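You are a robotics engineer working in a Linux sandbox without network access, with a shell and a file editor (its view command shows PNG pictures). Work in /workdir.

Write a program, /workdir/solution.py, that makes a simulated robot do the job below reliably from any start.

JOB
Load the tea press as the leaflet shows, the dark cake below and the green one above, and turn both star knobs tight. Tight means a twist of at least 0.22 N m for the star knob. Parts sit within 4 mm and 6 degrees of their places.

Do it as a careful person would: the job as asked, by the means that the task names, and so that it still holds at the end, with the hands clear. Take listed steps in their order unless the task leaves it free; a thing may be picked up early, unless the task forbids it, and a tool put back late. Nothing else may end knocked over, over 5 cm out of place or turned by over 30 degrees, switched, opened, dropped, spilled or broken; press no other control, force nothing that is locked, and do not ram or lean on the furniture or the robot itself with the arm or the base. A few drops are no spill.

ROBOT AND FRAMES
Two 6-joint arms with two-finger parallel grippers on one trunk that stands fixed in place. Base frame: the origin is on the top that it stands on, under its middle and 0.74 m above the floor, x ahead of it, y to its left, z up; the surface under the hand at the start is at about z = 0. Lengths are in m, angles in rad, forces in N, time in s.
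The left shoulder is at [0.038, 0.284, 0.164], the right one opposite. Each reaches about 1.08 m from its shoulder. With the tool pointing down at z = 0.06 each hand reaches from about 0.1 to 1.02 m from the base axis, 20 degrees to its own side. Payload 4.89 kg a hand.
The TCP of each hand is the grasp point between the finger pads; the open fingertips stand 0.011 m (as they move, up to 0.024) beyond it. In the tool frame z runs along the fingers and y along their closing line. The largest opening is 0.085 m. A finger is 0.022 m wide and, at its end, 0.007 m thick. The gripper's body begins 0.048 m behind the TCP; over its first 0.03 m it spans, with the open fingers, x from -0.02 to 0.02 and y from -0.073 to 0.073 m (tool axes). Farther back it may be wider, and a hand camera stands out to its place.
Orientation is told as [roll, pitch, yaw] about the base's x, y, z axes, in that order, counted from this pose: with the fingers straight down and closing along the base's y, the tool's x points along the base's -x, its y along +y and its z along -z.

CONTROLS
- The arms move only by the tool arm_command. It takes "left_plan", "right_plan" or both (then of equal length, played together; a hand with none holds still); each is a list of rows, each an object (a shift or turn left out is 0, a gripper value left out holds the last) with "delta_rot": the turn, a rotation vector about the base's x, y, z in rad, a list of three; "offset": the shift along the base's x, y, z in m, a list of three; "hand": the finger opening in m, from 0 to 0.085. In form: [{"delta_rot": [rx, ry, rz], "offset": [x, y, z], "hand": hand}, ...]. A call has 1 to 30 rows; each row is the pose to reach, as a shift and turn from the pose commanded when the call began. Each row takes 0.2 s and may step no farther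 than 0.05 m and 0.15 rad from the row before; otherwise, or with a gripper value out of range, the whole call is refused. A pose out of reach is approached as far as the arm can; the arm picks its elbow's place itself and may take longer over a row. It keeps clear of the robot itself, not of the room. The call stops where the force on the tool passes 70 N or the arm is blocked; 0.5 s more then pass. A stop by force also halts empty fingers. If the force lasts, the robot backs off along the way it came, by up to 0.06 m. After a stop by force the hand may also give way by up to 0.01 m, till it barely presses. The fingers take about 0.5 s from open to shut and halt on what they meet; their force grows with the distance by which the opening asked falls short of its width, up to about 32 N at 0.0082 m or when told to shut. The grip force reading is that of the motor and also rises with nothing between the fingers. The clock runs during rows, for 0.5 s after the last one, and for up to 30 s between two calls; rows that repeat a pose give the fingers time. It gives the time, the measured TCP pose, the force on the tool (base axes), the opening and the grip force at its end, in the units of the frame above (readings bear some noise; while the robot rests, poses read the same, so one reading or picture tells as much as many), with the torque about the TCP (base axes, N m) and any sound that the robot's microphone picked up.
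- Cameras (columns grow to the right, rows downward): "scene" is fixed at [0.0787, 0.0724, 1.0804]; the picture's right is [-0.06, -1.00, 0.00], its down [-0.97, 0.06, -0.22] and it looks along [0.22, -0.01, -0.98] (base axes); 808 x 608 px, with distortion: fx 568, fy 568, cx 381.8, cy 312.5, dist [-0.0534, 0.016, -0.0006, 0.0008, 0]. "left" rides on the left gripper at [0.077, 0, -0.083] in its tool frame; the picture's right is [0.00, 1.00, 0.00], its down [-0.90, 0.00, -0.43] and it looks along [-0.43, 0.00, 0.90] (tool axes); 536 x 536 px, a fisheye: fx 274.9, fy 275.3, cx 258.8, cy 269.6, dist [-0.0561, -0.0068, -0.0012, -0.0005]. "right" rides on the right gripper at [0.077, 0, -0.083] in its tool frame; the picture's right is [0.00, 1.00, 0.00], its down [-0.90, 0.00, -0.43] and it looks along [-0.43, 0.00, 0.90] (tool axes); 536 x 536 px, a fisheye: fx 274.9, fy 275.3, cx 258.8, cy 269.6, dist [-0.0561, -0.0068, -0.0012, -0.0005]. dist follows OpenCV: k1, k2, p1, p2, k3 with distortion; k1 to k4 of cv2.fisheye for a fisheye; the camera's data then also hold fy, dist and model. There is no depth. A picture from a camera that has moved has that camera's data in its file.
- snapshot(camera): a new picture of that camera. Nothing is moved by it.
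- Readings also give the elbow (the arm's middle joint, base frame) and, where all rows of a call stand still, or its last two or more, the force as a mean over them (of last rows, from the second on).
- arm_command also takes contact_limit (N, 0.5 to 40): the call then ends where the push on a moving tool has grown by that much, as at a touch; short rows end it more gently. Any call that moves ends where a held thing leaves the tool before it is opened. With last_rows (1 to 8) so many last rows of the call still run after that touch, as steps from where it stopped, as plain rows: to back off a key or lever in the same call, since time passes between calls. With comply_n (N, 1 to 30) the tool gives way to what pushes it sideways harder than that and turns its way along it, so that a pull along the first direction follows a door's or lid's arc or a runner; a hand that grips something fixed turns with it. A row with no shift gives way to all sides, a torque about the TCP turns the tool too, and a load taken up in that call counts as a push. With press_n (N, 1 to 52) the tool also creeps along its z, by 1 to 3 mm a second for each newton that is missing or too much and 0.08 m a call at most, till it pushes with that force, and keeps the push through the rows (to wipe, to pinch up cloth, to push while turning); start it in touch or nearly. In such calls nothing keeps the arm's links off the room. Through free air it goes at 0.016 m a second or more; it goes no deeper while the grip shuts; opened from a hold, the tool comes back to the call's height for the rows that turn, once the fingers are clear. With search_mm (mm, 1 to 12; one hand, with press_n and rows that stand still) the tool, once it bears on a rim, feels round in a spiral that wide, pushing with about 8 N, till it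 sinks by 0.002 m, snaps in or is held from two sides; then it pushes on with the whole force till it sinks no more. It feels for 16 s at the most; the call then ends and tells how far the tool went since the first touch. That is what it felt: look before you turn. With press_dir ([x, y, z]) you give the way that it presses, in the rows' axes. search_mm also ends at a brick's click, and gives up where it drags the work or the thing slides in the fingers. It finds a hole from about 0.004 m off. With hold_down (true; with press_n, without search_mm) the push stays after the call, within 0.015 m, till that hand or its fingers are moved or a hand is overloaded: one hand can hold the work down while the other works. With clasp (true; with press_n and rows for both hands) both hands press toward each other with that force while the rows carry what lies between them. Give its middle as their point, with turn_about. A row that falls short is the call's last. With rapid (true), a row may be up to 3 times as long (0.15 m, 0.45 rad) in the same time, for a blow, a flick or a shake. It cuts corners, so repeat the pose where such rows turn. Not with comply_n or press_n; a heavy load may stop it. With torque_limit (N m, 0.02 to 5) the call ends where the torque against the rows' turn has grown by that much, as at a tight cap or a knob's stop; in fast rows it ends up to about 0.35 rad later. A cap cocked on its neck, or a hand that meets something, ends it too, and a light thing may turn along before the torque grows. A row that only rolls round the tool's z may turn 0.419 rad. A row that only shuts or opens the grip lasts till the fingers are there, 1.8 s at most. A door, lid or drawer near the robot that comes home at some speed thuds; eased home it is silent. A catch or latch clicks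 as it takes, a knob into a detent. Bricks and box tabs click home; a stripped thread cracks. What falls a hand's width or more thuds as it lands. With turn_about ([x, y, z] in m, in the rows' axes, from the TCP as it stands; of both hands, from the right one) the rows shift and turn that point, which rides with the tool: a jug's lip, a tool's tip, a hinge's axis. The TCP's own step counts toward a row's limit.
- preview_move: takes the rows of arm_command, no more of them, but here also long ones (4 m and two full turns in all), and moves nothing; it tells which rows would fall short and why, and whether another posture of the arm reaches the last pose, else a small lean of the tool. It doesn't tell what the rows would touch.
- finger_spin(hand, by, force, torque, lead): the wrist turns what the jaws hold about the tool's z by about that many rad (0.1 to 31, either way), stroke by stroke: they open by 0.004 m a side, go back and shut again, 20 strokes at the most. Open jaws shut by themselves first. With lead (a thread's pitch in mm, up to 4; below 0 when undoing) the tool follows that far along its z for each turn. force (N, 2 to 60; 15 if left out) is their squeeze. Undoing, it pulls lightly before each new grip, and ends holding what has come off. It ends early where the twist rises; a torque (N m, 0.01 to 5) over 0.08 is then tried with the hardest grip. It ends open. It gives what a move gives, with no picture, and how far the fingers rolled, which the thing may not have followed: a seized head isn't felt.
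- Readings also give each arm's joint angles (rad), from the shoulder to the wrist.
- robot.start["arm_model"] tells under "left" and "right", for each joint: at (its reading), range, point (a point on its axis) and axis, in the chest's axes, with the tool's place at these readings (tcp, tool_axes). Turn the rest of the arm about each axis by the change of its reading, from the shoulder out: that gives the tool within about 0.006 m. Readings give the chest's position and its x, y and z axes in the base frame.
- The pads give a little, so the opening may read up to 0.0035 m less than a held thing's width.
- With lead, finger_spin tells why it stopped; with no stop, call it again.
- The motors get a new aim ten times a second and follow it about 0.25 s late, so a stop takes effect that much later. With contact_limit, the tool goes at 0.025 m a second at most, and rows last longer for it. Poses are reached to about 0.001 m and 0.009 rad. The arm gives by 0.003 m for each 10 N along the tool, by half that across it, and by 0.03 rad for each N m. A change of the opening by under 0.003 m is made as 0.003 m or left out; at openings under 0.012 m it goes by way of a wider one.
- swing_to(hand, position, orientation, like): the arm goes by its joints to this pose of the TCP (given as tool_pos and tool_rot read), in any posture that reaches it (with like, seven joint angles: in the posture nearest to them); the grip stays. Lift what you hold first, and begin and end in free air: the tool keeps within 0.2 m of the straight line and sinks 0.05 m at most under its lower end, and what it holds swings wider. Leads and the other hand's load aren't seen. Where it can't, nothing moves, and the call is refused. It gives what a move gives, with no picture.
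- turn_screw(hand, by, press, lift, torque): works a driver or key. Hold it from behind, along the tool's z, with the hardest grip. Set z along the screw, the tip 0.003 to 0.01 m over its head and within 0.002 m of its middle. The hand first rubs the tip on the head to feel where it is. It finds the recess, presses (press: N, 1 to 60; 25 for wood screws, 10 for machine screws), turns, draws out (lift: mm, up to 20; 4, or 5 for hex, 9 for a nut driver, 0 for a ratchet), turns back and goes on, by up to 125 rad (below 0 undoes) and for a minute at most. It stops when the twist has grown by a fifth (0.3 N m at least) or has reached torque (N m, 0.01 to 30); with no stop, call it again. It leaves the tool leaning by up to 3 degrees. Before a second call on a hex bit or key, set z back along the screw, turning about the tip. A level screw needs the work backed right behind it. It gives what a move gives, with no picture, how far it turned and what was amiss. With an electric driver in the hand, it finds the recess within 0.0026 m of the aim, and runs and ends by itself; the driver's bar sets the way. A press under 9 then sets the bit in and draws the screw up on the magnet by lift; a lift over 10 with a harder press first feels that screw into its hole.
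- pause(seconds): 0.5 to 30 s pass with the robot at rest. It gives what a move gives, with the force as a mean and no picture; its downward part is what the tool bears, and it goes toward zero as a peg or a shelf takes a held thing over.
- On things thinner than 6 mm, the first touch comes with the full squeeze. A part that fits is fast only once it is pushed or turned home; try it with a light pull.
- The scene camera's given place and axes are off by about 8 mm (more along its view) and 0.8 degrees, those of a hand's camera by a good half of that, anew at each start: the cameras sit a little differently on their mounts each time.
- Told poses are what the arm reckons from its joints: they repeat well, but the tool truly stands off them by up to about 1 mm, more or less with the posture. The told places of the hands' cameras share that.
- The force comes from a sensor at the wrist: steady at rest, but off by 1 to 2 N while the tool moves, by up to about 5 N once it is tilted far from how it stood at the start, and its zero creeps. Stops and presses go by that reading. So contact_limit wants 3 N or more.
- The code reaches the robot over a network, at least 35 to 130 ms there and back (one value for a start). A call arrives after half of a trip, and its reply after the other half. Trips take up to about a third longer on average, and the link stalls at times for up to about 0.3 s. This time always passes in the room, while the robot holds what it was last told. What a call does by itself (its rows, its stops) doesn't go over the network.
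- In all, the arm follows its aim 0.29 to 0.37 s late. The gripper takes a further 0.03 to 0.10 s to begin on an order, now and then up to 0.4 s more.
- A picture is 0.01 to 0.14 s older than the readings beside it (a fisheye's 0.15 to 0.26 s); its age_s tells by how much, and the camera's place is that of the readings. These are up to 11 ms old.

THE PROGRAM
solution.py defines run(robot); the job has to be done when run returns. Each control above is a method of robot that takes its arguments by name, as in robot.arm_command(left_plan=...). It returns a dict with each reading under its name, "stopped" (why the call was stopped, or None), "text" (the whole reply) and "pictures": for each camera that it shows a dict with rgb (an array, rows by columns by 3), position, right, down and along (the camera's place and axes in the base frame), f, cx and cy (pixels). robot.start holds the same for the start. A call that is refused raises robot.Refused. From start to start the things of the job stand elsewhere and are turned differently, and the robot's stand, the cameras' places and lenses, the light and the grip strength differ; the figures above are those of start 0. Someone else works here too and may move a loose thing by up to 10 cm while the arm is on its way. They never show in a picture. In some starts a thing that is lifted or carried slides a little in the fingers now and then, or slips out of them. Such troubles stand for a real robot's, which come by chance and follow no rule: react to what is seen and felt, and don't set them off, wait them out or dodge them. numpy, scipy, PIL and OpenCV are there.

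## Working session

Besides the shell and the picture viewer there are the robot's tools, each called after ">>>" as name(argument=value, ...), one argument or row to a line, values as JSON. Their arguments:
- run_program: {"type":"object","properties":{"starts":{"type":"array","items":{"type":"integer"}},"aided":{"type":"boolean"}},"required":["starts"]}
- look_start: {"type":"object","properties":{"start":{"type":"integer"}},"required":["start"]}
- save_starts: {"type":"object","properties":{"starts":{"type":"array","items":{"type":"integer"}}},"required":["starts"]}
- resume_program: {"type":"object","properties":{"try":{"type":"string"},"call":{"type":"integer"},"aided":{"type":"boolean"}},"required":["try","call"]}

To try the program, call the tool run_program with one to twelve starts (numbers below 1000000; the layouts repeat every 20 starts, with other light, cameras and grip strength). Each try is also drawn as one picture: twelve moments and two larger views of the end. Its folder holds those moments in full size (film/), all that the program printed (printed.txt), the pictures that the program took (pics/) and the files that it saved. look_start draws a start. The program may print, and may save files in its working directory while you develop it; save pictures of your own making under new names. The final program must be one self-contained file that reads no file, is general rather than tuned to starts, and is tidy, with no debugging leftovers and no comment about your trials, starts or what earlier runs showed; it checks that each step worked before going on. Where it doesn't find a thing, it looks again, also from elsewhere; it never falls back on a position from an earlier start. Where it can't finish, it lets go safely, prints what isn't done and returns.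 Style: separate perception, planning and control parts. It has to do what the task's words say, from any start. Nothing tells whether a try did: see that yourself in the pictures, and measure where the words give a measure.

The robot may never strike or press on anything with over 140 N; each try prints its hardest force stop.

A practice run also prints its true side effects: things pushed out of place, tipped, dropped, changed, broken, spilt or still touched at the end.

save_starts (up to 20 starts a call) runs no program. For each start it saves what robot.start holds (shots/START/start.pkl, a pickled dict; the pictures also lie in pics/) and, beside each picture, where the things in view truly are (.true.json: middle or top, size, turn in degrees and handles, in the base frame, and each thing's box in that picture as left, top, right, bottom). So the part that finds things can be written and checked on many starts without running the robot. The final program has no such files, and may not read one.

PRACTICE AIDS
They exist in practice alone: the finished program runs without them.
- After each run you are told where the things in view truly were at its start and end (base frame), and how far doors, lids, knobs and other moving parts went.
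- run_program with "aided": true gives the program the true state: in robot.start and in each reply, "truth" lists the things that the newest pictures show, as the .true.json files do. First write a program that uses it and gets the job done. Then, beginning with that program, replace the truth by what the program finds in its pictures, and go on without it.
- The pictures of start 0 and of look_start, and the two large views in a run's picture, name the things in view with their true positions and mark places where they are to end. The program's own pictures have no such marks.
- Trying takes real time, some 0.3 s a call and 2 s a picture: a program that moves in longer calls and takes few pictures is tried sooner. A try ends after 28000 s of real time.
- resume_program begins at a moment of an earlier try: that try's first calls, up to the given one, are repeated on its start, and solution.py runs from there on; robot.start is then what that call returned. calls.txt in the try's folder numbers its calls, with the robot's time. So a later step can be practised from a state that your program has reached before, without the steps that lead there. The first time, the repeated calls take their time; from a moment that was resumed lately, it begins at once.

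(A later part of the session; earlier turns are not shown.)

```bash
cd /workdir && cat src/b_perception.py | head -420
```

```text
# ---------------------------------------------------------------------------
# Perception
# ---------------------------------------------------------------------------

WORK_AREA = ((-0.10, 0.72), (-0.62, 0.62))


class View:
    """A picture together with the place of its camera, and the fingers before it as balls (x, y, z, radius)."""

    def __init__(self, picture, correction=np.zeros(6), table=None, fingers=()):
        self.lens, self.fingers = picture, fingers
        self.rgb = np.asarray(picture["rgb"], np.float32)
        self.smooth = cv2.GaussianBlur(self.rgb, (0, 0), 2.0)
        axes = np.array([picture[key] for key in ("right", "down", "along")], float).T
        self.told = np.array(picture["position"], float), Rotation.from_matrix(axes).as_matrix()
        self.correct(correction)
        self.table = self.table_colour() if table is None else table

    def correct(self, correction):
        """Shift and turn the camera, in its own axes, off its told place."""
        position, axes = self.told
        self.position = position + axes @ correction[:3]
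        self.axes = axes @ Rotation.from_rotvec(correction[3:]).as_matrix()

    def inside(self, position, axes):
        """The same view, told in another frame."""
        other = copy.copy(self)
        other.position, other.axes = (self.position - position) @ axes, axes.T @ self.axes
        return other

    def project(self, points, precision=np.float32):
        lens, k = self.lens, self.lens["dist"]
        x, y, z = np.moveaxis((points - self.position) @ self.axes, -1, 0)
        radius = np.hypot(x, y) + 1e-12
        angle = np.arctan2(radius, z)
        if lens["model"] == "fisheye":
            t = np.minimum(angle, 1.5) ** 2
            scale = angle * (1 + t * (k[0] + t * (k[1] + t * (k[2] + t * k[3])))) / radius
        else:
            tangent = np.tan(np.minimum(angle, 1.2))
            t = np.minimum(tangent, 1.2) ** 2
            scale = tangent * (1 + t * (k[0] + t * (k[1] + t * k[4]))) / radius
        return np.stack([lens["cx"] + lens["f"] * x * scale,
                         lens["cy"] + lens["fy"] * y * scale], -1).astype(precision)

    def shows(self, points, border=2):
        pixels, size = self.project(points), np.array(self.rgb.shape[1::-1])
        return np.all((pixels > border) & (pixels < size - 1 - border), -1)

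    def unhidden(self, balls):
        """For each pixel, 0 where the fingers or the given balls cover it, else 1."""
        mask = np.ones(self.rgb.shape[:2], np.float32)
        for ball in (*self.fingers, *balls):
            radius = 1.2 * self.lens["f"] * ball[3] / np.linalg.norm(ball[:3] - self.position)
            cv2.circle(mask, self.project(ball[:3], int).tolist(), int(radius), 0, -1)
        return mask

    def colours(self, points):
        return sample(self.rgb, self.project(points))

    def table_colour(self):
        """The commonest colour of the work area: the white balance of this camera."""
        grid = level_grid((0.05, 0.45), (-0.45, 0.45), 0.0, 0.01)
        colours = self.colours(grid)[self.shows(grid)]
        warm = colours[(colours[:, 0] > 1.15 * colours[:, 2]) & (colours[:, 0] > 30)]
        return np.median(warm if len(warm) > 100 else self.rgb.reshape(-1, 3), 0)

    def tints(self, points):
        return self.tints_of(self.colours(points))

    def tints_of(self, colours):
        red, green, blue = np.moveaxis(np.log((colours + 3) / (self.table + 3)), -1, 0)
        return np.stack([(red + green + blue) / 3, red - blue, red + blue - 2 * green], -1)

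    @lru_cache(maxsize=12)
    def slope(self, blur):
        """The picture's colour gradient along its columns and its rows."""
        smooth = cv2.GaussianBlur(self.rgb, (0, 0), blur)
        return [cv2.Sobel(smooth, -1, *order, scale=blur / 8) for order in ((1, 0), (0, 1))]


def sample(image, pixels):
    return cv2.remap(image, pixels[..., 0], pixels[..., 1], cv2.INTER_LINEAR)


def level_grid(x_range, y_range, z, step):
    x, y = np.meshgrid(np.arange(*x_range, step), np.arange(*y_range, step), indexing="ij")
    return np.stack([x, y, np.full_like(x, z)], -1)


def area_round(place, reach):
    return np.add.outer(place[:2], (-reach, reach))


def likeness(tints, colour, lenience=1.0):
    """How much tints are like a colour, from 0 to 1; lenience widens the range of brightness."""
    off = (tints - colour.tint) / colour.blur / (lenience, 1, 1)
    return np.exp(-0.5 * np.sum(off ** 2, -1)).astype(np.float32)


def peaks(score, count, floor, spacing):
    """The indices of the best places of a map, no two of them close together."""
    score, found = score.copy(), []
    while len(found) < count and score.max() > floor:
        row, column = np.unravel_index(score.argmax(), score.shape)
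        found.append((row, column))
        cv2.circle(score, (int(column), int(row)), spacing, floor, -1)
    return found


# -- Fitting a known outline to a picture

def edge_strength(view, points, tangents, blur, change=np.zeros(3)):
    """How much the picture changes across edges: in the given way, or in any way more than along them."""
    pixels = view.project(points)
    along = view.project(points + 1e-3 * tangents) - pixels
    along /= np.linalg.norm(along, axis=-1, keepdims=True) + 1e-9
    by_column, by_row = (sample(slope, pixels) for slope in view.slope(blur))
    across = by_row * along[..., :1] - by_column * along[..., 1:]
    length = by_column * along[..., :1] + by_row * along[..., 1:]
    excess = np.linalg.norm(across, axis=-1) - np.linalg.norm(length, axis=-1)
    if change.any():
        percent = 100 * across / (sample(view.smooth, pixels) + 10)
        excess = np.where(change.any(-1), np.sum(percent * change, -1), excess)
    return excess.clip(0)


def visible_edges(view, edges, pose):
    sight = to_inner(pose, view.position) - edges[:, :3]
    facing = np.sum(sight * edges[:, 3:6], 1) + edges[:, 6] * sight[:, 2] > 0
    return edges[facing & view.shows(to_outer(pose, edges[:, :3]))]


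def outline_strength(view, edges, poses, blur):
    tangents = np.cross(UP, edges[:, 3:6]) @ np.swapaxes(axes_of(poses), -1, -2)
    return edge_strength(view, to_outer(poses, edges[:, :3]), tangents, blur, edges[:, 7:])


def outline_score(view, edges, poses, blur=0.8):
    return np.log1p(outline_strength(view, edges, poses, blur) / 1.5).mean(1)


def scan_outline(view, edges, start, axis, shifts):
    """The best of the poses that lie off start along one axis."""
    poses = start + np.outer(shifts, np.eye(6)[axis])
    return poses[outline_score(view, visible_edges(view, edges, start), poses, 1.0).argmax()]


def fit_outline(view, edges, start, spans):
    """The pose, about within spans of start, at which the edges lie best on the picture's.

    Each round draws new poses like the best of the round before.  Also returns
    the share of the edges that the picture shows in the end.
    """
    chance = np.random.default_rng(0)
    free = np.count_nonzero(spans)
    count, kept = 12 * free ** 2, 4 * free
    pose = np.array(start, float)
    poses = pose + chance.uniform(-1, 1, (6 * count, 6)) * spans
    pixel = np.linalg.norm(view.position - pose[:3]) / view.lens["f"]
    spread = np.max(spans[:3]) / pixel / 4
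    for _ in range(5 * free):
        seen = visible_edges(view, edges, pose)
        if len(seen) < 0.25 * len(edges):
            return pose, 0.0
        blur = next((blur for blur in (0.8, 1.3, 2.0) if spread < 1.2 * blur), 3.0)
        poses[0] = pose
        score = outline_score(view, seen, poses, blur)
        best = poses[np.argsort(-score)[:kept]]
        pose = best[0]
        pixels = view.project(to_outer(best, seen[:, :3]))
        spread = np.median(np.linalg.norm(pixels - pixels[0], axis=-1))
        if spread < 0.1:
            break
        poses = pose + chance.normal(size=(count, kept)) @ (best - pose) / np.sqrt(kept)
        poses = poses.clip(start - 1.5 * spans, start + 1.5 * spans)
    return pose, float(np.mean(outline_strength(view, seen, pose[None], 0.8) > 2.0))


# -- The press, which also serves to calibrate the hands' cameras

def find_press(views):
    """The rough pose of the empty press: a teal plate round a yellow boss."""
    step = 0.004
    grid = level_grid(*WORK_AREA, PLATE_TOP, step)
    patch = level_grid((-0.12, 0.122), (-0.12, 0.122), 0.0, step)
    radius = np.linalg.norm(patch, axis=-1)
    best = 0.1, None
    for view in views:
        tints = view.tints(grid)
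        teal = likeness(tints, TEAL) * view.shows(grid)
        yellow = average(likeness(tints, BRASS, 1.3), radius < 0.02)
        for yaw in np.radians(np.arange(0, 180, 10)):
            beyond = np.max(np.abs(to_inner(pose_of(yaw=yaw), patch)[..., :2]) - PLATE_HALF, -1)
            plate = average(teal, (beyond < 0) & (radius > 0.026))
            score = (plate - average(teal, (beyond > 0) & (beyond < 0.015))) * np.sqrt(yellow.clip(0))
            if score.max() > best[0]:
                best = score.max(), pose_of(*grid.reshape(-1, 3)[score.argmax(), :2], yaw=yaw)
    return best[1]


def average(image, mask):
    return cv2.filter2D(image.astype(np.float32), -1, mask.astype(np.float32) / mask.sum(),
                        borderType=cv2.BORDER_CONSTANT)


def press_edges(camera):
    """The edges of the empty press as seen from camera."""
    plate = box_edge(*PLATE_HALF, PLATE_TOP, counts=(24, 14), change=(1.0, -0.5, -0.5))
    plate[np.sum((camera - plate[:, :3]) * plate[:, 3:6], 1) > 0, Z] = 0.0
    screws = [round_edge(SCREW_RADIUS, SCREW_TOP, centre=np.multiply(SCREW_PLACE, corner), count=16,
                         change=(-0.4, -0.3, -0.3)) for corner in ((1, 1), (1, -1), (-1, 1), (-1, -1))]
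    return np.vstack([plate, round_edge(BOSS_RADIUS, BOSS_TOP, count=64, change=(-0.5, -0.5, 0.3))] + screws)


def nearest_edges(view, edges, pose, reach):
    """Where the picture shows each edge within reach pixels, and the edge's normal there."""
    pixels = view.project(to_outer(pose, edges[:, :3]))
    along = view.project(to_outer(pose, edges[:, :3] + 1e-3 * np.cross(UP, edges[:, 3:6]))) - pixels
    normals = along[:, ::-1] * (-1, 1) / np.linalg.norm(along, axis=1, keepdims=True)
    shifts = np.arange(-reach, reach + 0.01, 0.1)
    probes = (pixels[:, None] + shifts[:, None] * normals[:, None]).astype(np.float32)
    change = sum(np.sum(sample(slope, probes) * edges[:, None, 7:], -1) * normals[:, axis, None]
                 for axis, slope in enumerate(view.slope(0.8)))
    smooth = cv2.GaussianBlur(change, (0, 0), 5.0, sigmaY=0.01)
    return pixels + shifts[smooth.argmax(1), None] * normals, normals


def calibrate(views, press, correction):
    """Fit the pose of the press and the mounting error of the camera that took the views.

    Also returns the median misfit in pixels.
    """
    free = [X, Y, YAW]
    press, guess = press.copy(), np.r_[press[free], correction]
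    models = [press_edges(to_inner(press, view.position)) for view in views]

    def adopt(values):
        press[free] = values[:3]
        for view in views:
            view.correct(values[3:])

    def misfit(values):
        adopt(values)
        rows = [np.sum((view.project(to_outer(press, edges[:, :3]), float) - pixels) * normals, 1)
                for view, edges, (pixels, normals) in zip(views, models, found)]
        return np.concatenate(rows + [values[3:6] / 0.01, values[6:] / 0.02])

    for reach in (18, 12, 7, 4, 2, 2):
        adopt(guess)
        found = [nearest_edges(view, edges, press, reach) for view, edges in zip(views, models)]
        guess = least_squares(misfit, guess, loss="cauchy", f_scale=reach / 5, x_scale=1e-3, max_nfev=12).x
    error = float(np.median(np.abs(misfit(guess))))
    return press, guess[3:], error


# -- The far end of the table, and the leaflet on its stand

def find_table_end(views):
    """How far ahead the table ends."""
    grid = level_grid((0.5, 1.1), (-0.5, 0.5), 0.0, 0.01)
    bare = np.any([view.shows(grid) & (likeness(view.tints(grid), TABLE, 2.0) > 0.3) for view in views], 0)
    return grid[np.argmax(np.cumsum(bare.mean(1) - 0.15)), 0, X]


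def find_leaflet(views):
    """The pose of the leaflet: the middle of its foot line, with x pointing behind it."""
    rim = np.array([(a, b) for a in np.linspace(-1, 1, 9) for b in (0, 1)]
                   + [(a, b) for a in (-1, 1) for b in np.linspace(0.1, 0.9, 6)])
    size = np.array([[0, LEAFLET_HALF, 0], [LEAFLET_LEAN, 0, LEAFLET_TOP]])
    inward = np.where(np.abs(rim - (0, 0.5)) == (1, 0.5), np.sign((0, 0.5) - rim), 0)
    inward = inward @ (size / np.linalg.norm(size, axis=1, keepdims=True))
    papers = []
    for view in views:
        tints = np.log((view.rgb + 3) / (view.table + 3))
        papers.append(((tints.min(-1) > 0.3) & (tints[..., 2] > tints[..., 0])).astype(np.float32))
    pose, spans = pose_of(0.5), np.array([0.3, 0.4, 0, 0.6, 0, 0])
    for count, margin in ((21, 0.025), (9, 0.012), (9, 0.006), (9, 0.004)):
        axes = [np.linspace(-span, span, count) if span else [0.0] for span in spans]
        poses = pose + np.stack(np.meshgrid(*axes), -1).reshape(-1, 6)
        score = 0
        for view, paper in zip(views, papers):
            inner, outer = (sample(paper, view.project(to_outer(poses, rim @ size + side * margin * inward)))
                            for side in (1, -1))
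            score = score + np.mean(inner * (1 - outer), 1)
        pose, spans = poses[score.argmax()], spans * 3 / (count - 1)
    return pose if score.max() > 0.4 else None


# -- Loose parts

def distrust(part):
    return -part.trust


def face_masks(kind, yaw, step):
    """The top face of a part on a small map, and what lies round it."""
    half = step * np.ceil((kind.length / 2 + 0.02) / step)
    patch = to_inner(pose_of(yaw=yaw), level_grid((-half, half + step / 2), (-half, half + step / 2), 0.0, step))
    off = kind.off_spine(patch)
    inner, outer = kind.face
    around = (off > kind.width / 2 + 0.008) & (off < kind.width / 2 + 0.018)
    return (off >= inner) & (off <= outer), around | (off < inner - 0.005)


def spot_parts(view, area, floor):
    """Places whose colour and size suit a part that stands at the height floor."""
    step, level = 0.002, floor + 0.02
    grid = level_grid(*area, level, step)
    sight = grid - view.position
    valid = view.shows(grid) & (np.hypot(sight[..., 0], sight[..., 1]) < -1.6 * sight[..., 2])
    tints = view.tints(grid).astype(np.float32)
    table = valid * likeness(tints, TABLE)
    shade = [cv2.GaussianBlur(cv2.resize(image, None, fx=0.25, fy=0.25, interpolation=cv2.INTER_AREA), (0, 0), 5)
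             for image in (table * tints[..., 0], table + 1e-3)]
    tints[..., 0] -= cv2.resize(shade[0] / shade[1], tints.shape[1::-1])
    for kind in KINDS:
        smooth = tints if kind is RING else cv2.GaussianBlur(tints, (0, 0), 1.5)
        like = likeness(smooth, kind.colour) * valid
        yaws = np.radians(np.arange(0, 180, 7.5)) if kind is BAR else [0.0]
        scores = np.array([average(like, face) - average(like, around)
                           for face, around in (face_masks(kind, yaw, step) for yaw in yaws)])
        for cell in peaks(scores.max(0), 5, 0.15, int(0.6 * kind.length / step)):
            top = view.position + sight[cell] * (floor + kind.height - view.position[2]) / sight[cell][2]
            yield kind, pose_of(top[0], top[1], floor, yaws[scores[:, cell[0], cell[1]].argmax()])


def colour_match(view, kind, pose, shade=0.0):
    """How well the top face of a part at this pose has the colour of its kind."""
    points = level_grid((-kind.length / 2, kind.length / 2), (-kind.width / 2, kind.width / 2), kind.height, 0.002)
    off = kind.off_spine(points)
    points = points[(off > kind.face[0] + 0.001) & (off < kind.face[1] - 0.001)]
    tint = np.median(view.tints(to_outer(pose, points)[None])[0], 0) - (shade, 0, 0)
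    return float(likeness(tint, kind.colour, 1.5))


def table_round(view, kind, pose):
    """The share of bare table round a part, and the log brightness of that."""
    points = round_edge(kind.width / 2 + 0.02, 0.0)[:, :3]
    points[:, X] += np.sign(points[:, X]) * (kind.length - kind.width) / 2
    tints = view.tints(to_outer(pose, points)[None])[0]
    bare = likeness(tints, TABLE, 2.0) > 0.25
    return bare.mean(), np.median(tints[bare, 0]) if bare.any() else 0.0


def fit_part(view, kind, start, reach):
    """The part of this kind that stands upright within reach of start, with the trust in it."""
    turn = {BAR: 0.1, KNOB: np.pi / 6}.get(kind, 0.0)
    pose, support = fit_outline(view, kind.edges, start, pose_of(reach, reach, yaw=turn))
    bare, shade = (1.0, 0.0) if pose[Z] else table_round(view, kind, pose)
    return Part(kind, pose, support * colour_match(view, kind, pose, shade) ** 0.3 * min(1.0, bare / 0.5))


def find_parts(view, area=WORK_AREA, floor=0.0):
    """All that looks like a part, the most trusted first."""
    parts = [fit_part(view, kind, pose, 0.012) for kind, pose in spot_parts(view, area, floor)]
    return sorted(parts, key=distrust)


# -- A part that has fallen and may lie in any way

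def stands_in(views, part):
    """Whether all views show a part upright on the table, and at the same place."""
    fits = [fit_part(view, part.kind, part.pose, 0.008) for view in views]
    return all(a.trust > 0.7 and gap(a.pose, b.pose) < 0.003 for a in fits for b in fits)


def cap_overturned(views, cap):
    """Whether a cap that lies flat lacks the dark shoulder that shows round its top."""
    contrasts = []
    for view in views:
        pose = fit_part(view, CAP, pose_of(*cap.middle[:2]), 0.004).pose
        rim, face = (np.median(view.tints(to_outer(pose, round_edge(radius, CAP.height)[:, :3])[None])[..., 0])
                     for radius in (0.0272, 0.020))
        contrasts.append(rim - face)
    return bool(np.median(contrasts) > -0.12)


class Shape:
    """Points on the faces and the edges of a part, told from its middle."""

    def __init__(self, kind):
        self.kind, faces, edges = kind, [], []
        for number, drum in enumerate(kind.drums):
            for off, side in ((drum.outer, 1), (drum.inner, -1))[:1 + bool(drum.inner)]:
                edges += [self.rim(off, z) for z in (drum.bottom, drum.top)]
                for z, span in self.strips(drum.bottom, drum.top):
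                    faces += [(*row[:3], *(side * span * row[3:]), number) for row in self.rim(off, z)]
            for off, span in self.strips(drum.inner, drum.outer):
                for z, side in ((drum.bottom, -1), (drum.top, 1)):
                    faces += [(*row[:3], *(side * span * np.linalg.norm(row[3:]) * UP), number)
                              for row in self.rim(off, z)]
        self.faces, self.edges = np.array(faces), np.vstack(edges)
        self.skin = np.vstack([self.edges[::3, :3], self.faces[::23, :3]])

    @staticmethod
    def strips(low, high):
        count = int(np.ceil((high - low) / 0.005))
        return [(low + (k + 0.5) * (high - low) / count, (high - low) / count) for k in range(count)]

    def rim(self, off, z):
        """Points round the spine, each with a normal as long as the stretch that it stands for."""
        kind = self.kind
        half = (kind.length - kind.width) / 2 + off
        if kind is BAR:
            rows = box_edge(half, off, z - kind.waist, counts=(18, 4))
            return np.column_stack([rows[:, :3], rows[:, 3:6] * (off / 2, half / 9, 0)])
        rows = round_edge(off, z - kind.waist, count=int(8 + 800 * off))
        return np.column_stack([rows[:, :3], rows[:, 3:6] * 2 * np.pi * off / len(rows)])

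    def bare(self, rows, sight):
        """Those rows that the part itself does not cover from the direction sight."""
        probes = rows[:, None, :3] + np.arange(0.002, 0.06, 0.002)[:, None] * sight
        off, z = self.kind.off_spine(probes), probes[..., Z] + self.kind.waist
        inside = [(off > drum.inner) & (off < drum.outer) & (z > drum.bottom) & (z < drum.top)
                  for drum in self.kind.drums]
        return rows[~np.any(inside, (0, 2))]
```

```bash
cd /workdir && sed -n 420,590p src/b_perception.py
```

```text
        return rows[~np.any(inside, (0, 2))]


def ways_to_lie(kind):
    """For each of a few tilts, the axes of a part that has it and points this way or that."""
    if kind is BAR:
        turns = [[(yaw, *tilt) for yaw in range(0, 180, 20)] for tilt in ((0, 0), (0, 90), (35, 0), (-35, 0))]
    else:
        turns = [[(yaw, pitch, 0) for yaw in range(0, 360 if pitch % 180 else 1, 30 if pitch == 90 else 45)]
                 for pitch in range(0, 181 if kind.sided else 91, 45)]
    return [Rotation.from_euler("ZYX", row, degrees=True).as_matrix() for row in turns]


MIRRORING = -0.3        # the least odds for steel, which may mirror the table


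class Hunt:
    """The search for a part of one kind in several views of the same place."""

    def __init__(self, views, kind, distance, twins=()):
        """distance tells how far points are from all that is known; twins are the like of the part, as balls."""
        self.views, self.kind, self.distance = views, kind, distance
        self.shape = Shape(kind)
        self.maps = [np.dstack([self.odds(view, drum.colour) for drum in kind.drums]) * view.unhidden(twins)[..., None]
                     for view in views]

    @staticmethod
    def odds(view, colour):
        """For each pixel, from -1 where it surely has another colour to 1 where it has this one."""
        tints = view.tints_of(cv2.GaussianBlur(view.rgb, (0, 0), 1.2 if colour is BROWN else 0.7))
        like = likeness(tints, colour, 1.5)
        ground = 0.7 * (likeness(tints, TABLE) + likeness(tints, TEAL))
        odds = (like - ground - 0.02) / (like + ground + 0.05)
        return odds.clip(MIRRORING if colour is STEEL else -1)

    def places(self, area, count):
        """The places within an area where the views agree best on a patch of the right colour."""
        step, radius = 0.005, self.kind.length / 2
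        off = np.linalg.norm(level_grid(*[(-radius - 0.02, radius + 0.022)] * 2, 0.0, step), axis=-1)
        grids = np.array([level_grid(*area, z, step) for z in np.arange(0.012, 0.17, 0.012)])
        scores = []
        for grid in grids:
            total, weight = 0, 0.5
            for view, odds in zip(self.views, self.maps):
                sight = grid - view.position
                shown = view.shows(grid) & (np.hypot(sight[..., X], sight[..., Y]) < -1.4 * sight[..., Z])
                like = sample(odds.max(-1), view.project(grid))
                total = total + shown * (average(like, off < radius) - average(like, off > radius + 0.005))
                weight = weight + shown
            room = self.distance(grid)
            scores.append(total / weight * (room > -0.005) * (np.minimum(room, grid[..., Z]) < 0.035))
        scores = np.array(scores)
        return [grids[(scores[:, row, column].argmax(), row, column)]
                for row, column in peaks(scores.max(0), count, 0.03, int(radius / step))]

    def score(self, middles, turns, blur):
        """How well the views show the part in each of some poses, which are all much like the first."""
        shape, total = self.shape, 0
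        for view, odds in zip(self.views, self.maps):
            sights = np.einsum("nij,ni->nj", turns, view.position - middles)
            sights /= np.linalg.norm(sights, axis=1, keepdims=True)
            faces = shape.bare(shape.faces[shape.faces[:, 3:6] @ sights[0] > 0], sights[0])
            like = sample(odds, view.project(faces[:, :3] @ np.swapaxes(turns, 1, 2) + middles[:, None]))
            like = np.atleast_3d(like)[:, np.arange(len(faces)), faces[:, 6].astype(int)]
            total = total + np.sum(like * (sights @ faces[:, 3:6].T).clip(0), 1) / (self.kind.length * self.kind.width)
            across = np.linalg.svd(view.position - middles[:1])[2][1:]
            halo = (self.kind.length / 2 + 0.012) * heading(np.arange(24) * np.pi / 12).T @ across
            total = total - 1.5 * sample(odds[..., -1], view.project(halo + middles[:, None])).clip(0).mean(1)
            edges = shape.bare(shape.edges, sights[0])
            lengths = np.linalg.norm(edges[:, 3:], axis=1)
            points, tangents = (rows @ np.swapaxes(turns, 1, 2)
                                for rows in (edges[:, :3], np.cross(UP, edges[:, 3:]) / lengths[:, None]))
            strength = np.log1p(edge_strength(view, points + middles[:, None], tangents, blur) / 1.5).clip(0, 1.8)
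            total = total + 0.2 * (strength - 0.7) @ lengths / (self.kind.length + self.kind.width)
        return total / len(self.views) - 40 * (np.abs(self.gaps(middles, turns)) - 0.003).clip(0)

    def gaps(self, middles, turns):
        """How far the part is, in each of some poses, from the table and all that stands on it."""
        points = self.shape.skin @ np.swapaxes(turns, 1, 2) + middles[:, None]
        return np.minimum(self.distance(points), points[..., Z]).min(1)

    def climb(self, middle, turn, blurs, tilt=0.0):
        """Better a pose by drawing new ones like the best, and rest each on what is below; returns a Part."""
        chance, count = np.random.default_rng(0), 160 if tilt else 80
        spans = np.array([self.kind.length / 6] * 2 + [0.008, tilt, tilt, 0.25])
        changes = chance.normal(size=(count, 6)) * spans
        changes[0] = 0
        for blur in blurs:
            turns = Rotation.from_rotvec(changes[:, 3:]).as_matrix() @ turn
            changes[:, Z] -= self.gaps(middle + changes[:, :3], turns)
            scores = self.score(middle + changes[:, :3], turns, blur)
            order = np.argsort(-scores)[:count // 8]
            best = changes[order]
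            changes = best[0] + chance.normal(size=(count, len(best))) @ (best - best[0]) / np.sqrt(len(best))
            changes[0] = best[0]
        turn = turns[order[0]]
        if turn[Z, Z] < 0 and not self.kind.sided:
            turn = turn * (1, -1, -1)
        return Part(self.kind, pose_from(middle + best[0, :3] - self.kind.waist * turn[:, Z], turn), scores.max())

    def refine(self, middle, turn, tilt=0.2):
        blurs = np.repeat((2.0, 1.3, 0.8), (2, 2, 5))
        part = self.climb(middle, turn, blurs)
        return self.climb(part.middle, axes_of(part.pose), blurs, tilt) if tilt else part

    def find(self, area, hints=()):
        """The likeliest pose of the part within an area or near some hinted places, as a Part, or None."""
        places = self.places(area, 3)
        places += [hint for hint in hints if all(np.linalg.norm(hint - place) > 0.015 for place in places)]
        if not places:
            return None
        fits = [min((self.climb(place, turn, (3.0, 2.0, 2.0)) for place in places for turn in turns), key=distrust)
                for turns in ways_to_lie(self.kind)]
        part = min((self.refine(fit.middle, axes_of(fit.pose)) for fit in fits), key=distrust)
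        if self.kind.sided:
            part = min(part, self.refine(part.middle, axes_of(part.pose) * (1, -1, -1)), key=distrust)
        overturned = part.pose[PITCH] > np.pi / 2
        flat = part.laid_flat(overturned)
        level = self.refine(flat.middle, axes_of(flat.pose), tilt=0.0)
        flat = level.laid_flat(overturned)
        return flat if level.trust > part.trust - 0.2 and level.middle[Z] < flat.middle[Z] + 0.003 else part


# -- A part between the jaws; the views and the poses are told in the hand's frame

def fit_grasped_part(view, kind, expected):
    """The part that the jaws have just shut on, while it still stands on the table."""
    slack = pose_of(0.002, 0.0015, spin={BAR: 0.01, KNOB: 0.3}.get(kind, 0.0))
    near, support = fit_outline(view, kind.edges, expected, slack)
    start = scan_outline(view, kind.edges, near, X, np.arange(-kind.length / 3, kind.length / 3, 0.0004))
    far, other = fit_outline(view, kind.edges, start, slack)
    return Part(kind, far, other) if other > support + 0.05 else Part(kind, near, support)


def face_marks(view, part):
    """The clearest edges of the pattern on a part's top face, to be used like its own edges."""
    kind = part.kind
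    points = level_grid((-0.02, 0.02), (-0.02, 0.02), kind.height, 0.001).reshape(-1, 3)
    points = points[np.hypot(points[:, 0], points[:, 1]) < kind.face[1] - 0.002]
    normals = np.column_stack([heading(np.arange(8) * np.pi / 8).T, np.zeros(8)])
    marks = np.array([(*point, *normal, TOP, *ANY_CHANGE) for point in points for normal in normals])
    strength = outline_strength(view, marks, part.pose[None], 0.8).reshape(len(points), -1)
    best = np.argsort(-strength.max(1))[:150]
    return marks[best * len(normals) + strength[best].argmax(1)]


class Grip:
    """How a part looks in the jaws when it is taken, to tell later how far it has slid."""

    def __init__(self, view, part):
        self.kind, self.edges = part.kind, part.kind.edges
        if self.kind in CAKES:
            self.edges = np.vstack([self.edges, face_marks(view, part)])
        self.pose = self.fit(view, part.pose, 0.0015, 0.03)[0]

    def fit(self, view, start, reach, lean):
        turn = {BAR: 0.01, KNOB: 0.1}.get(self.kind, 0.05 * (self.kind in CAKES))
        return fit_outline(view, self.edges, start, pose_of(reach, 0.001, reach, pitch=lean, spin=turn))

    def slide(self, view):
        """The change of the part's pose since the last look: straight down, unless the picture says otherwise."""
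        straight = scan_outline(view, self.edges, self.pose, Z, np.arange(-0.012, 0.002, 0.0002))
        poses = np.array([straight, self.fit(view, straight, 0.008, 0.25)[0]])
        scores = outline_score(view, visible_edges(view, self.edges, straight), poses) * (1.2, 1.0)
        change = poses[scores.argmax()] - self.pose
        self.pose[Z] += change[Z]
        return change
```

```bash
cd /workdir && cat src/c_planning.py
```

```text
# ---------------------------------------------------------------------------
# Planning
# ---------------------------------------------------------------------------

FULL_OPENING = 0.085
ARM_OFFSET = 0.134          # of the tool from the plane in which the arm swings
WRIST_BACK, WRIST_HEIGHT = 0.100, 0.242
WRIST_TURN = 2.85           # either way
REACH = (0.258, 0.87)
ROW_SHIFT, ROW_TURN, ROW_ROLL = 0.045, 0.14, 0.40
LOOK_RISE, LIFT = 0.085, 0.045     # over the grasp: of the last look, and of a part just taken
OVER_PRESS, OVER_ALL, OVER_ROOM = 0.215, 0.33, 0.40
LEANS = (-0.7, 1.0)         # how far the hand can lean at the table: camera down, camera up
ON_ITS_SIDE = 1.62          # the tilt at which a part that is let go comes to rest on its rim
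LEAST_GAP = 0.003
CAMERA = np.array([-0.077, 0.0, 0.083])     # in the hand's frame


def fingertip(opening):
    """How far the fingertips stand beyond the TCP."""
    return np.sqrt(0.0571 ** 2 - (0.0376 - (FULL_OPENING - opening) / 2) ** 2) - 0.032


def wide_of(kind):
    """The opening with which the jaws come down round a part."""
    return kind.width + 0.016


def hand_balls(opening):
    """The gripper, its camera and the end of the arm as balls (x, y, z, radius) in the hand's frame."""
    half, end = opening / 2, -fingertip(opening)
    finger = [(x, half + 0.0035, end + z, 0.0055) for x in (-0.007, 0.007) for z in (0.004, 0.013)]
    finger += [(0, half + 0.007, end + 0.030, 0.015), (0, half + 0.014, end + 0.052, 0.019),
               (0, 0.043 + 0.3 * half, 0.065, 0.020), (0, 0.035, 0.095, 0.028)]
    middle = [(0, 0, 0.075, 0.030), (0, 0, 0.115, 0.040), (0, 0, 0.160, 0.044), (0, 0, 0.200, 0.048),
              (0, 0, 0.250, 0.062), (0.040, 0, 0.095, 0.024), (-0.083, 0, 0.096, 0.024), (-0.052, 0, 0.112, 0.016)]
    return np.vstack([finger, np.multiply(finger, (1, -1, 1, 1)), middle])


def part_balls(part):
    """A part as balls in the frame that its pose is told in."""
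    kind = part.kind
    half = (kind.length - kind.width) / 2
    points = np.array([(x, 0, kind.height / 2) for x in np.linspace(-half, half, 1 + int(half / 0.01))])
    return np.column_stack([to_outer(part.pose, points), np.full(len(points), kind.width / 2 + 0.003)])


def within(places, area):
    low, high = np.transpose(area)
    return np.all((low < places[..., :2]) & (places[..., :2] < high), -1)


def backed(pose, distance):
    """The pose that lies back along the gripper by a distance."""
    return np.r_[pose[:3] + distance * axes_of(pose)[:, Z], pose[3:]]


class Swing:
    """Where one arm stands and how it gets about."""

    def __init__(self, base):
        self.base = np.array(base[:2], float)
        self.side = np.sign(self.base[1])

    def polar(self, place):
        """Distance and direction from the arm's base; the direction jumps only behind the trunk."""
        x, y = np.moveaxis(np.asarray(place)[..., :2] - self.base, -1, 0)
        return np.hypot(x, y), wrap(np.arctan2(y, x) - 0.8 * self.side) + 0.8 * self.side

    def bearing(self, place):
        """The direction of the arm's plane, which is also the middle of the wrist's range."""
        distance, direction = self.polar(place)
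        return direction + self.side * np.arcsin(ARM_OFFSET / np.maximum(distance, ARM_OFFSET))

    def unwound(self, pose):
        """The same pose with its yaw told as the wrist has to turn it."""
        pose, middle = pose.copy(), self.bearing(self.wrist(pose))
        pose[YAW] = middle + wrap(pose[YAW] - middle)
        return pose

    @staticmethod
    def wrist(poses):
        return to_outer(poses, WRIST_HEIGHT * UP[None])[..., 0, :]

    def reaches(self, poses):
        """Whether the arm gets to a pose, or to each of several, with its wrist above the table."""
        wrist = self.wrist(poses)
        distance, turn = self.polar(wrist)[0], wrap(poses[..., YAW] - self.bearing(wrist))
        lowest = self.wrist_balls(poses)[..., 0, Z]
        return (REACH[0] < distance) & (distance < REACH[1]) & (np.abs(turn) < WRIST_TURN) & (lowest > 0.09)

    def wrist_balls(self, poses):
        """The joints behind the tool, for a pose or for each of several."""
        wrist = self.wrist(poses)
        bearing = self.bearing(wrist)
        normal = np.stack([-np.sin(bearing), np.cos(bearing), 0 * bearing], -1)
        back = np.cross(axes_of(poses)[..., Z], normal)
        joint = wrist + WRIST_BACK * back / np.linalg.norm(back, axis=-1, keepdims=True)
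        points = np.stack([joint + share * self.side * ARM_OFFSET * normal for share in (0, 0.5, 1)], -2)
        return np.concatenate([points, np.full_like(points[..., :1], 0.06)], -1)

    def parked(self):
        """Swung round behind its own base with the upper arm upright, out of the other arm's way."""
        bearing = self.side * 2.7
        place = self.base + 0.50 * heading(bearing) - self.side * ARM_OFFSET * heading(bearing + np.pi / 2)
        return pose_of(*place, OVER_ROOM, bearing)

    def arc(self, start, goal):
        """Closely spaced poses from start to goal, round the arm's base."""
        (near, first), (far, last) = self.polar(start), self.polar(goal)
        length = np.hypot(far - near, (last - first) * max(near, far))
        share = np.linspace(0, 1, 2 + int(max(length / 0.035, np.abs(goal - start)[YAW:].max() / 0.135)))
        poses = start + share[:, None] * (goal - start)
        places = self.base + ((near + share * (far - near)) * heading(first + share * (last - first))).T
        bounds = np.array([start[:2], goal[:2], self.base - 0.45, self.base + 0.45])
        poses[:, :2] = places.clip(bounds.min(0), bounds.max(0))
        return poses


# A solid is an upright prism: a rectangle, grown all round by its rounding, and hollow behind its skin.
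Solid = namedtuple("Solid", "x y top rounding yaw half_x half_y bottom skin", defaults=(0.0, 0.0, 0.0, -1.0, 1.0))


def solid_of(part):
    kind, heights = part.kind, part.hull[:, Z]
    return Solid(*part.middle[:2], heights.max(), kind.width / 2, direction_of(axes_of(part.pose)[:, X]),
                 (kind.length - kind.width) / 2, bottom=heights.min() if heights.min() > 0.05 else -1.0,
                 skin=0.003 if kind is RING and not part.pose[PITCH] else 1.0)


class Room:
    """What is known to stand on the table."""

    def __init__(self, swings):
        self.trunk = [Solid(0, 0, 0.06, 0.047), Solid(0.01, 0, 0.10, 0, half_x=0.05, half_y=0.02, bottom=0.06)]
        self.robot = self.trunk + [Solid(-0.02, 0, 0.3, 0.03)] + [Solid(*swing.base, 0.24, 0.075) for swing in swings]
        self.sides = [Solid(0.4, side * 1.2, 0.2, 0, half_x=0.6, half_y=0.5) for side in (-1, 1)]
        self.wall = WORK_AREA[X][1]     # how far ahead the arms may go
        self.press = None
        self.leaflet = None
        self.parts = []         # those that lie loose
        self.fitted = []        # those that are in the press
        self.doubted = []

    def rod(self, side, press=None):
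        return to_outer(self.press if press is None else press, np.array([[side * ROD_OFFSET, 0, 0]]))[0, :2]

    def stack(self):
        """The boss of the press and what is on it."""
        return [Solid(*self.press[:2], BOSS_TOP, BOSS_RADIUS)] + [solid_of(part) for part in self.fitted]

    def fixed(self):
        """The press with what is in it."""
        if self.press is None:
            return []
        rods = [Solid(*self.rod(side), ROD_TOP, ROD_RADIUS) for side in (-1, 1)]
        return rods + [Solid(*self.press[:2], PLATE_TOP, 0, self.press[YAW], *PLATE_HALF)] + self.stack()

    def things(self, but=None):
        return self.fixed() + [solid_of(part) for part in self.parts if part is not but]

    def solids(self, but=None):
        return self.robot + self.sides + self.things(but)

    def distance(self, points, solids):
        """How far each point is from the wall, the leaflet and the solids; negative inside them."""
        x, y, top, rounding, yaw, half_x, half_y, bottom, skin = np.array(solids).T
        dx, dy = points[..., :1] - x, points[..., 1:2] - y
        along = np.abs(dx * np.cos(yaw) + dy * np.sin(yaw)) - half_x
        across = np.abs(dy * np.cos(yaw) - dx * np.sin(yaw)) - half_y
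        over = np.maximum(points[..., 2:] - top, bottom - points[..., 2:])
        beside = corner_distance(along, across) - rounding
        distance = corner_distance(np.maximum(beside, -beside - skin), over).min(-1)
        distance = np.minimum(distance, self.wall - points[..., X])
        if self.leaflet is not None:
            x, y, z = np.moveaxis(to_inner(self.leaflet, points), -1, 0)
            front = (z * LEAFLET_LEAN - x * LEAFLET_TOP) / np.hypot(LEAFLET_LEAN, LEAFLET_TOP)
            profile = np.maximum(np.maximum(front, x - LEAFLET_DEPTH), z - LEAFLET_TOP)
            distance = np.minimum(distance, corner_distance(profile, np.abs(y) - LEAFLET_HALF) - 0.005)
        return distance

    def clearance(self, swing, poses, balls, solids):
        """The least gap, at each of the poses, between the room and the balls or the wrist."""
        wrist = swing.wrist_balls(poses)
        others = [solid for solid in solids if gap(solid, swing.base) > 1e-6]
        return np.minimum((self.distance(to_outer(poses, balls[:, :3]), solids) - balls[:, 3]).min(1),
                          (self.distance(wrist[..., :3], others) - wrist[..., 3]).min(1))

    def hides(self, camera, part, balls):
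        """Whether something fixed or one of the balls takes a part's place or covers it from a camera."""
        top = part.pose[:3] + part.kind.height * UP
        sight = top + np.linspace(0, 1, 60)[:, None] * (camera - top)
        solids = self.robot + self.stack()
        return (self.distance(part.pose[:3], solids) < part.kind.width / 2 - 0.008
                or self.distance(sight, solids).min() < 0.003
                or np.any(np.linalg.norm(sight[:, None] - balls[:, :3], axis=-1) < balls[:, 3]))

    def note(self, seen, in_view):
        """Take in the parts that a picture shows; in_view tells which places it shows well."""
        fresh = []
        for part in sorted(seen, key=lambda part: -part.trust - 0.3 * (part.kind is RING)):
            if all(gap(part.pose, other.pose) > 0.03 for other in fresh):
                fresh.append(part)
        for old in list(self.parts):
            twin = next((part for part in fresh if gap(part.pose, old.pose) < 0.03), None)
            if twin is not None and twin.kind is not old.kind and old.trust > twin.trust + 0.1 and not in_view(old):
                fresh.remove(twin)
            elif twin is not None or in_view(old):
                self.parts.remove(old)
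        self.parts += fresh

    def doubt(self, part):
        """Remember a sighting that came to nothing."""
        self.doubted.append(part)

    def mistrust(self, part):
        """The trust that a part needs where the like of it has come to nothing before."""
        return max([0.0] + [old.trust + 0.05 for old in self.doubted
                            if old.kind is part.kind and gap(old.pose, part.pose) < 0.04])

    def likeliest(self, kind):
        """The part of a kind to take next: of those clearly seen, the nearest to the press."""
        parts = [part for part in self.parts if part.kind is kind]
        return max(parts, key=lambda part: min(part.trust, 0.75) - 0.05 * gap(part.pose, self.press), default=None)


def corner_distance(a, b):
    """The distance from a body, given the distances from two faces of it that meet squarely."""
    return np.hypot(np.maximum(a, 0), np.maximum(b, 0)) + np.minimum(np.maximum(a, b), 0)


def plan_route(room, swing, start, goal, balls, floor):
    """Poses from start to goal that keep as low as floor and what stands in the way allow."""
    def clear_of_robot(pose):
        for centre in (np.zeros(2), swing.base * (1, -1)):
            if 0 < gap(pose, centre) < 0.2:
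                away = (pose[:2] - centre) / gap(pose, centre) + (0.7, 0)
                return [pose + pose_of(*(0.2 - gap(pose, centre)) * away / np.linalg.norm(away))]
        return []

    stops = [start, goal]
    if gap(start, goal) > 0.03 or abs(goal[YAW] - start[YAW]) > 0.3:
        stops[1:1] = clear_of_robot(start) + clear_of_robot(goal)
    poses = np.vstack([start] + [swing.arc(a, b)[1:] for a, b in zip(stops, stops[1:])])
    hand, wrist = to_outer(poses, balls[:, :3]), swing.wrist_balls(poses)
    front = np.maximum((hand[..., X] + balls[:, 3]).max(1), (wrist[..., X] + wrist[..., 3]).max(1))
    poses[1:-1, X] -= (front[1:-1] - room.wall).clip(0)
    levels = np.arange(floor, max(floor, OVER_ALL) + 0.03, 0.015)
    trials = np.repeat(poses[:, None], len(levels), 1)
    trials[..., Z] = levels
    solids = room.things() + room.trunk
    clear = room.clearance(swing, trials.reshape(-1, 6), balls, solids).reshape(len(poses), -1)
    enough = np.minimum(0.022, clear[:, -1:] - 0.001)
    need = levels[(np.minimum.accumulate(clear[:, ::-1], 1)[:, ::-1] >= enough).argmax(1)]
    need[~within(poses, WORK_AREA)] = OVER_ROOM
    need = np.max([need, np.r_[need[1:], need[-1]], np.r_[need[0], need[:-1]]], 0)
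    need[[0, -1]] = np.maximum(need[[0, -1]], (start[Z], goal[Z]))
    index = np.arange(len(poses))
    poses[:, Z] = np.max(need - 0.028 * np.abs(index[:, None] - index), 1)
    return list(poses) + [goal]


def plan_views(room, swing, place, turn):
    """Poses of the hand that show a place from the side that a turn of the wrist gives, the best first."""
    best = pose_of(*place[:2], OVER_PRESS, swing.bearing(place) + turn)
    shifts = product(*[np.arange(-5, 6) * 0.04] * 2, [0.0], np.arange(8) * np.pi / 4, [0.0], [0.0])
    poses = np.array([swing.unwound(best + shift) for shift in shifts])
    poses = poses[swing.reaches(poses) & within(poses, WORK_AREA)]
    cameras, spot = to_outer(poses, CAMERA[None])[:, 0], np.r_[place[:2], 0.03]
    ahead, aside, _ = np.einsum("ni,nij->jn", spot - cameras, axes_of(poses))
    sights = spot + np.linspace(0.1, 1, 20)[:, None, None] * (cameras - spot)
    fit = ((np.abs(ahead - 0.04) < 0.14) & (np.abs(aside) < 0.2)
           & (room.clearance(swing, poses, hand_balls(FULL_OPENING), room.solids()) > 0.015))
    cost = (np.linalg.norm(cameras - to_outer(best, CAMERA[None]), axis=1) + 0.03 * np.abs(poses[:, YAW] - best[YAW])
            + 0.1 * (room.distance(sights, room.robot).min(0) < 0.01))
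    return poses[fit][np.argsort(cost[fit])[:40:4]]


def plan_escapes(room, swing, start, balls):
    """Poses above the hand and to its sides that it gets to without coming nearer to anything."""
    height = max(0.04, OVER_PRESS - start[Z])
    for far, angle in [(0.0, 0.0)] + list(product((0.05, 0.12), np.arange(8) * np.pi / 4)):
        way = np.linspace(start, start + pose_of(*far * heading(angle), height), 10)
        clearance = room.clearance(swing, way, balls, room.solids())
        if not far or clearance.min() >= min(clearance[0], 0.01):
            yield way[-1]


def grasp_pose(part, yaw, lean):
    """The pose of the hand that has its pads on the sides of a part."""
    kind = part.kind
    if part.upright and not lean:
        return pose_of(*part.pose[:2], kind.tip + fingertip(kind.width), yaw)
    depth = 0.007
    lowest = 0.002 + 0.011 * abs(np.sin(lean)) + depth * np.cos(lean)
    pads = pose_of(*part.middle[:2], max(part.middle[Z], lowest), yaw, lean)
    return backed(pads, fingertip(kind.width) - depth)


def approach_clearance(room, swing, part, goal, opening):
    """The least gap round the hand as it comes down, and then along its own axis, to a pose at a part."""
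    poses = [backed(goal, distance) for distance in np.linspace(0, LOOK_RISE, 8)]
    poses += [poses[-1] + pose_of(z=height) for height in np.arange(0.02, 0.13, 0.025)]
    return room.clearance(swing, np.array(poses), hand_balls(opening), room.solids(but=part)).min()


def righting(kind, axis):
    """The lean that stands up a held part with this axis, or else lays it on its side, and the tilt that is left."""
    tilt = wrap(np.arctan2(axis[X], axis[Z]), 2 * np.pi if kind.sided else np.pi)
    lean = np.clip(-tilt, *LEANS)
    if abs(tilt + lean) > 0.9:
        lean = np.clip(np.sign(tilt) * ON_ITS_SIDE - tilt, *LEANS)
    return lean, tilt + lean


def grasp_turns(part, present):
    """The yaws and leans with which the jaws shut squarely on a part, as (cost, yaw, lean)."""
    kind, axes = part.kind, axes_of(part.pose)
    if kind is BAR:
        first, step = direction_of(axes[:, X]), np.pi
    elif not part.upright:
        first, step = direction_of(axes[:, Z]), np.pi / 12
    elif kind is KNOB:
        first, step = part.pose[YAW] + np.pi / 12, np.pi / 6
    else:
        first, step = present[YAW], np.pi / 12
    for yaw in first + np.arange(0, 2 * np.pi - 0.01, step):
        for lean in (0.0, 0.3, -0.3, 0.55, -0.5, 0.8, *LEANS):
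            axis = axes[:, Z] @ axes_of(pose_of(yaw=yaw, pitch=lean))
            if part.upright:
                yield 8 * abs(lean), yaw, lean
            elif abs(axis[Y]) < (0.5 if kind is BAR else 0.18):
                last_lean, tilt = righting(kind, axis)
                yield lean ** 2 + last_lean ** 2 + 6 * abs(axis[Y]) + 6 * abs(tilt), yaw, lean


def plan_grasps(room, swing, part, present):
    """The ways for one arm to take a part, as (cost, pose)."""
    for cost, yaw, lean in grasp_turns(part, present):
        grasp = swing.unwound(grasp_pose(part, yaw, lean))
        if not (swing.reaches(grasp) and swing.reaches(backed(grasp, LOOK_RISE))):
            continue
        clearance = approach_clearance(room, swing, part, grasp, wide_of(part.kind))
        if clearance > LEAST_GAP:
            cost += (0.03 / min(clearance, 0.03) + 1.5 * swing.polar(grasp)[0]
                     + 0.1 * abs(grasp[YAW] - swing.bearing(grasp)))
            if gap(present, grasp) < 0.15:
                cost += 0.2 * abs(grasp[YAW] - present[YAW]) - 0.5
            yield cost, grasp


def plan_shove(room, part):
    """Where the shut fingertips meet a part that can't be grasped, and the level shift that they then make.

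    A part that stands on edge is pushed over; any other is drawn away from all that hems it in.
    """
    angles = direction_of(axes_of(part.pose)[:, Z]) + np.arange(0, 24, 12 if part.on_edge else 1) * np.pi / 12
    shifts = 0.06 * np.column_stack([heading(angles).T, 0 * angles])
    solids = room.solids(but=part)
    high = room.distance(part.middle * (1, 1, 0) + 0.1 * UP + shifts, solids)
    low = [room.distance(part.hull + 0.004 * UP + share * shifts[:, None], solids).min(1) for share in (0.3, 0.6, 1)]
    shift = shifts[np.argmax(high + 2 * np.minimum(low, 0.01).sum(0))]
    top = np.r_[part.middle[:2], part.hull[:, Z].max()]
    return top - part.on_edge * (shift / 2 + 0.007 * UP), shift


def plan_touches(room, swing, part, spot, shift):
    """The ways for one arm to bring its shut fingertips to a spot at a part and shift them, as (cost, pose)."""
    for yaw, lean in product(np.arange(24) * np.pi / 12, (0.0, 0.3, -0.3, 0.55, -0.5)):
        start = swing.unwound(backed(pose_of(*spot, yaw, lean), fingertip(0.0)))
        ends = np.array([start, start + pose_of(*shift)])
        if swing.reaches(ends).all():
            clearance = min(approach_clearance(room, swing, part, pose, 0.0) for pose in ends)
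            if clearance > LEAST_GAP:
                yield 0.03 / min(clearance, 0.03) + abs(lean) + 1.5 * swing.polar(start)[0], start


def plan_putting_aside(room, swing, held, present):
    """Poses of the hand that set a held part down, as upright as can be, where it can well be taken again."""
    lean, tilt = righting(held.kind, axes_of(held.pose)[:, Z])
    if abs(tilt) > 1.8:
        lean, tilt = present[PITCH], LEANS[1]
    balls = hand_balls(wide_of(held.kind))
    up = axes_of(pose_of(pitch=lean))[Z]
    height = -min((held.hull @ up).min(), (balls[:, :3] @ up - balls[:, 3]).min())
    spots = level_grid((0.12, 0.47), (-0.40, 0.41), height, 0.04).reshape(-1, 3)
    poses = np.array([swing.unwound(pose_of(*spot, yaw, lean)) for spot in spots for yaw in np.arange(8) * np.pi / 4])
    again = poses + pose_of(pitch=np.clip(tilt, *LEANS) - lean)
    fit = np.all([swing.reaches(stack) & (np.abs(swing.polar(swing.wrist(stack))[0] - 0.55) < 0.2)
                  for stack in (poses, again)], 0)
    poses, again, solids = poses[fit], again[fit], room.solids()
    hand = np.minimum(*(room.clearance(swing, stack, balls, solids) for stack in (poses, again)))
    part = np.min([room.distance(poses[:, :3] * (1, 1, 0) + z * UP, solids) - need
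                   for z, need in ((0.005, held.kind.length / 2 + 0.06), (0.12, 0.11), (0.22, 0.11))], 0)
    cost = (np.hypot(*(poses[:, :2] - present[:2]).T) + 0.03 * np.abs(poses[:, YAW] - present[YAW])
            - 20 * np.minimum(part, 0) - 40 * np.minimum(hand - 0.03, 0))
    return poses[np.argsort(cost)[:20]]


def hand_pose_for(held, place, yaw):
    """The pose of the upright hand that has the foot of a held part at place."""
    return pose_of(*(place - axes_of(pose_of(yaw=yaw)) @ held.pose[:3]), yaw)


def plan_setting(room, swing, held, place, yaws, present):
    """Of the given yaws, the one at which the hand best sets a held part down at place."""
    poses = np.array([swing.unwound(hand_pose_for(held, place, yaw)) for yaw in yaws])
    poses = poses[swing.reaches(poses)]
    if not len(poses):
        raise Failure(f"the place of the {held.kind.name} is out of reach")
    solids = [solid for solid in room.solids() if gap(solid, place) > 0.01]
    clearance = room.clearance(swing, poses, hand_balls(wide_of(held.kind)), solids)
    return poses[np.argmax(np.minimum(clearance, 0.02) - 0.002 * np.abs(poses[:, YAW] - present[YAW]))][YAW]
```

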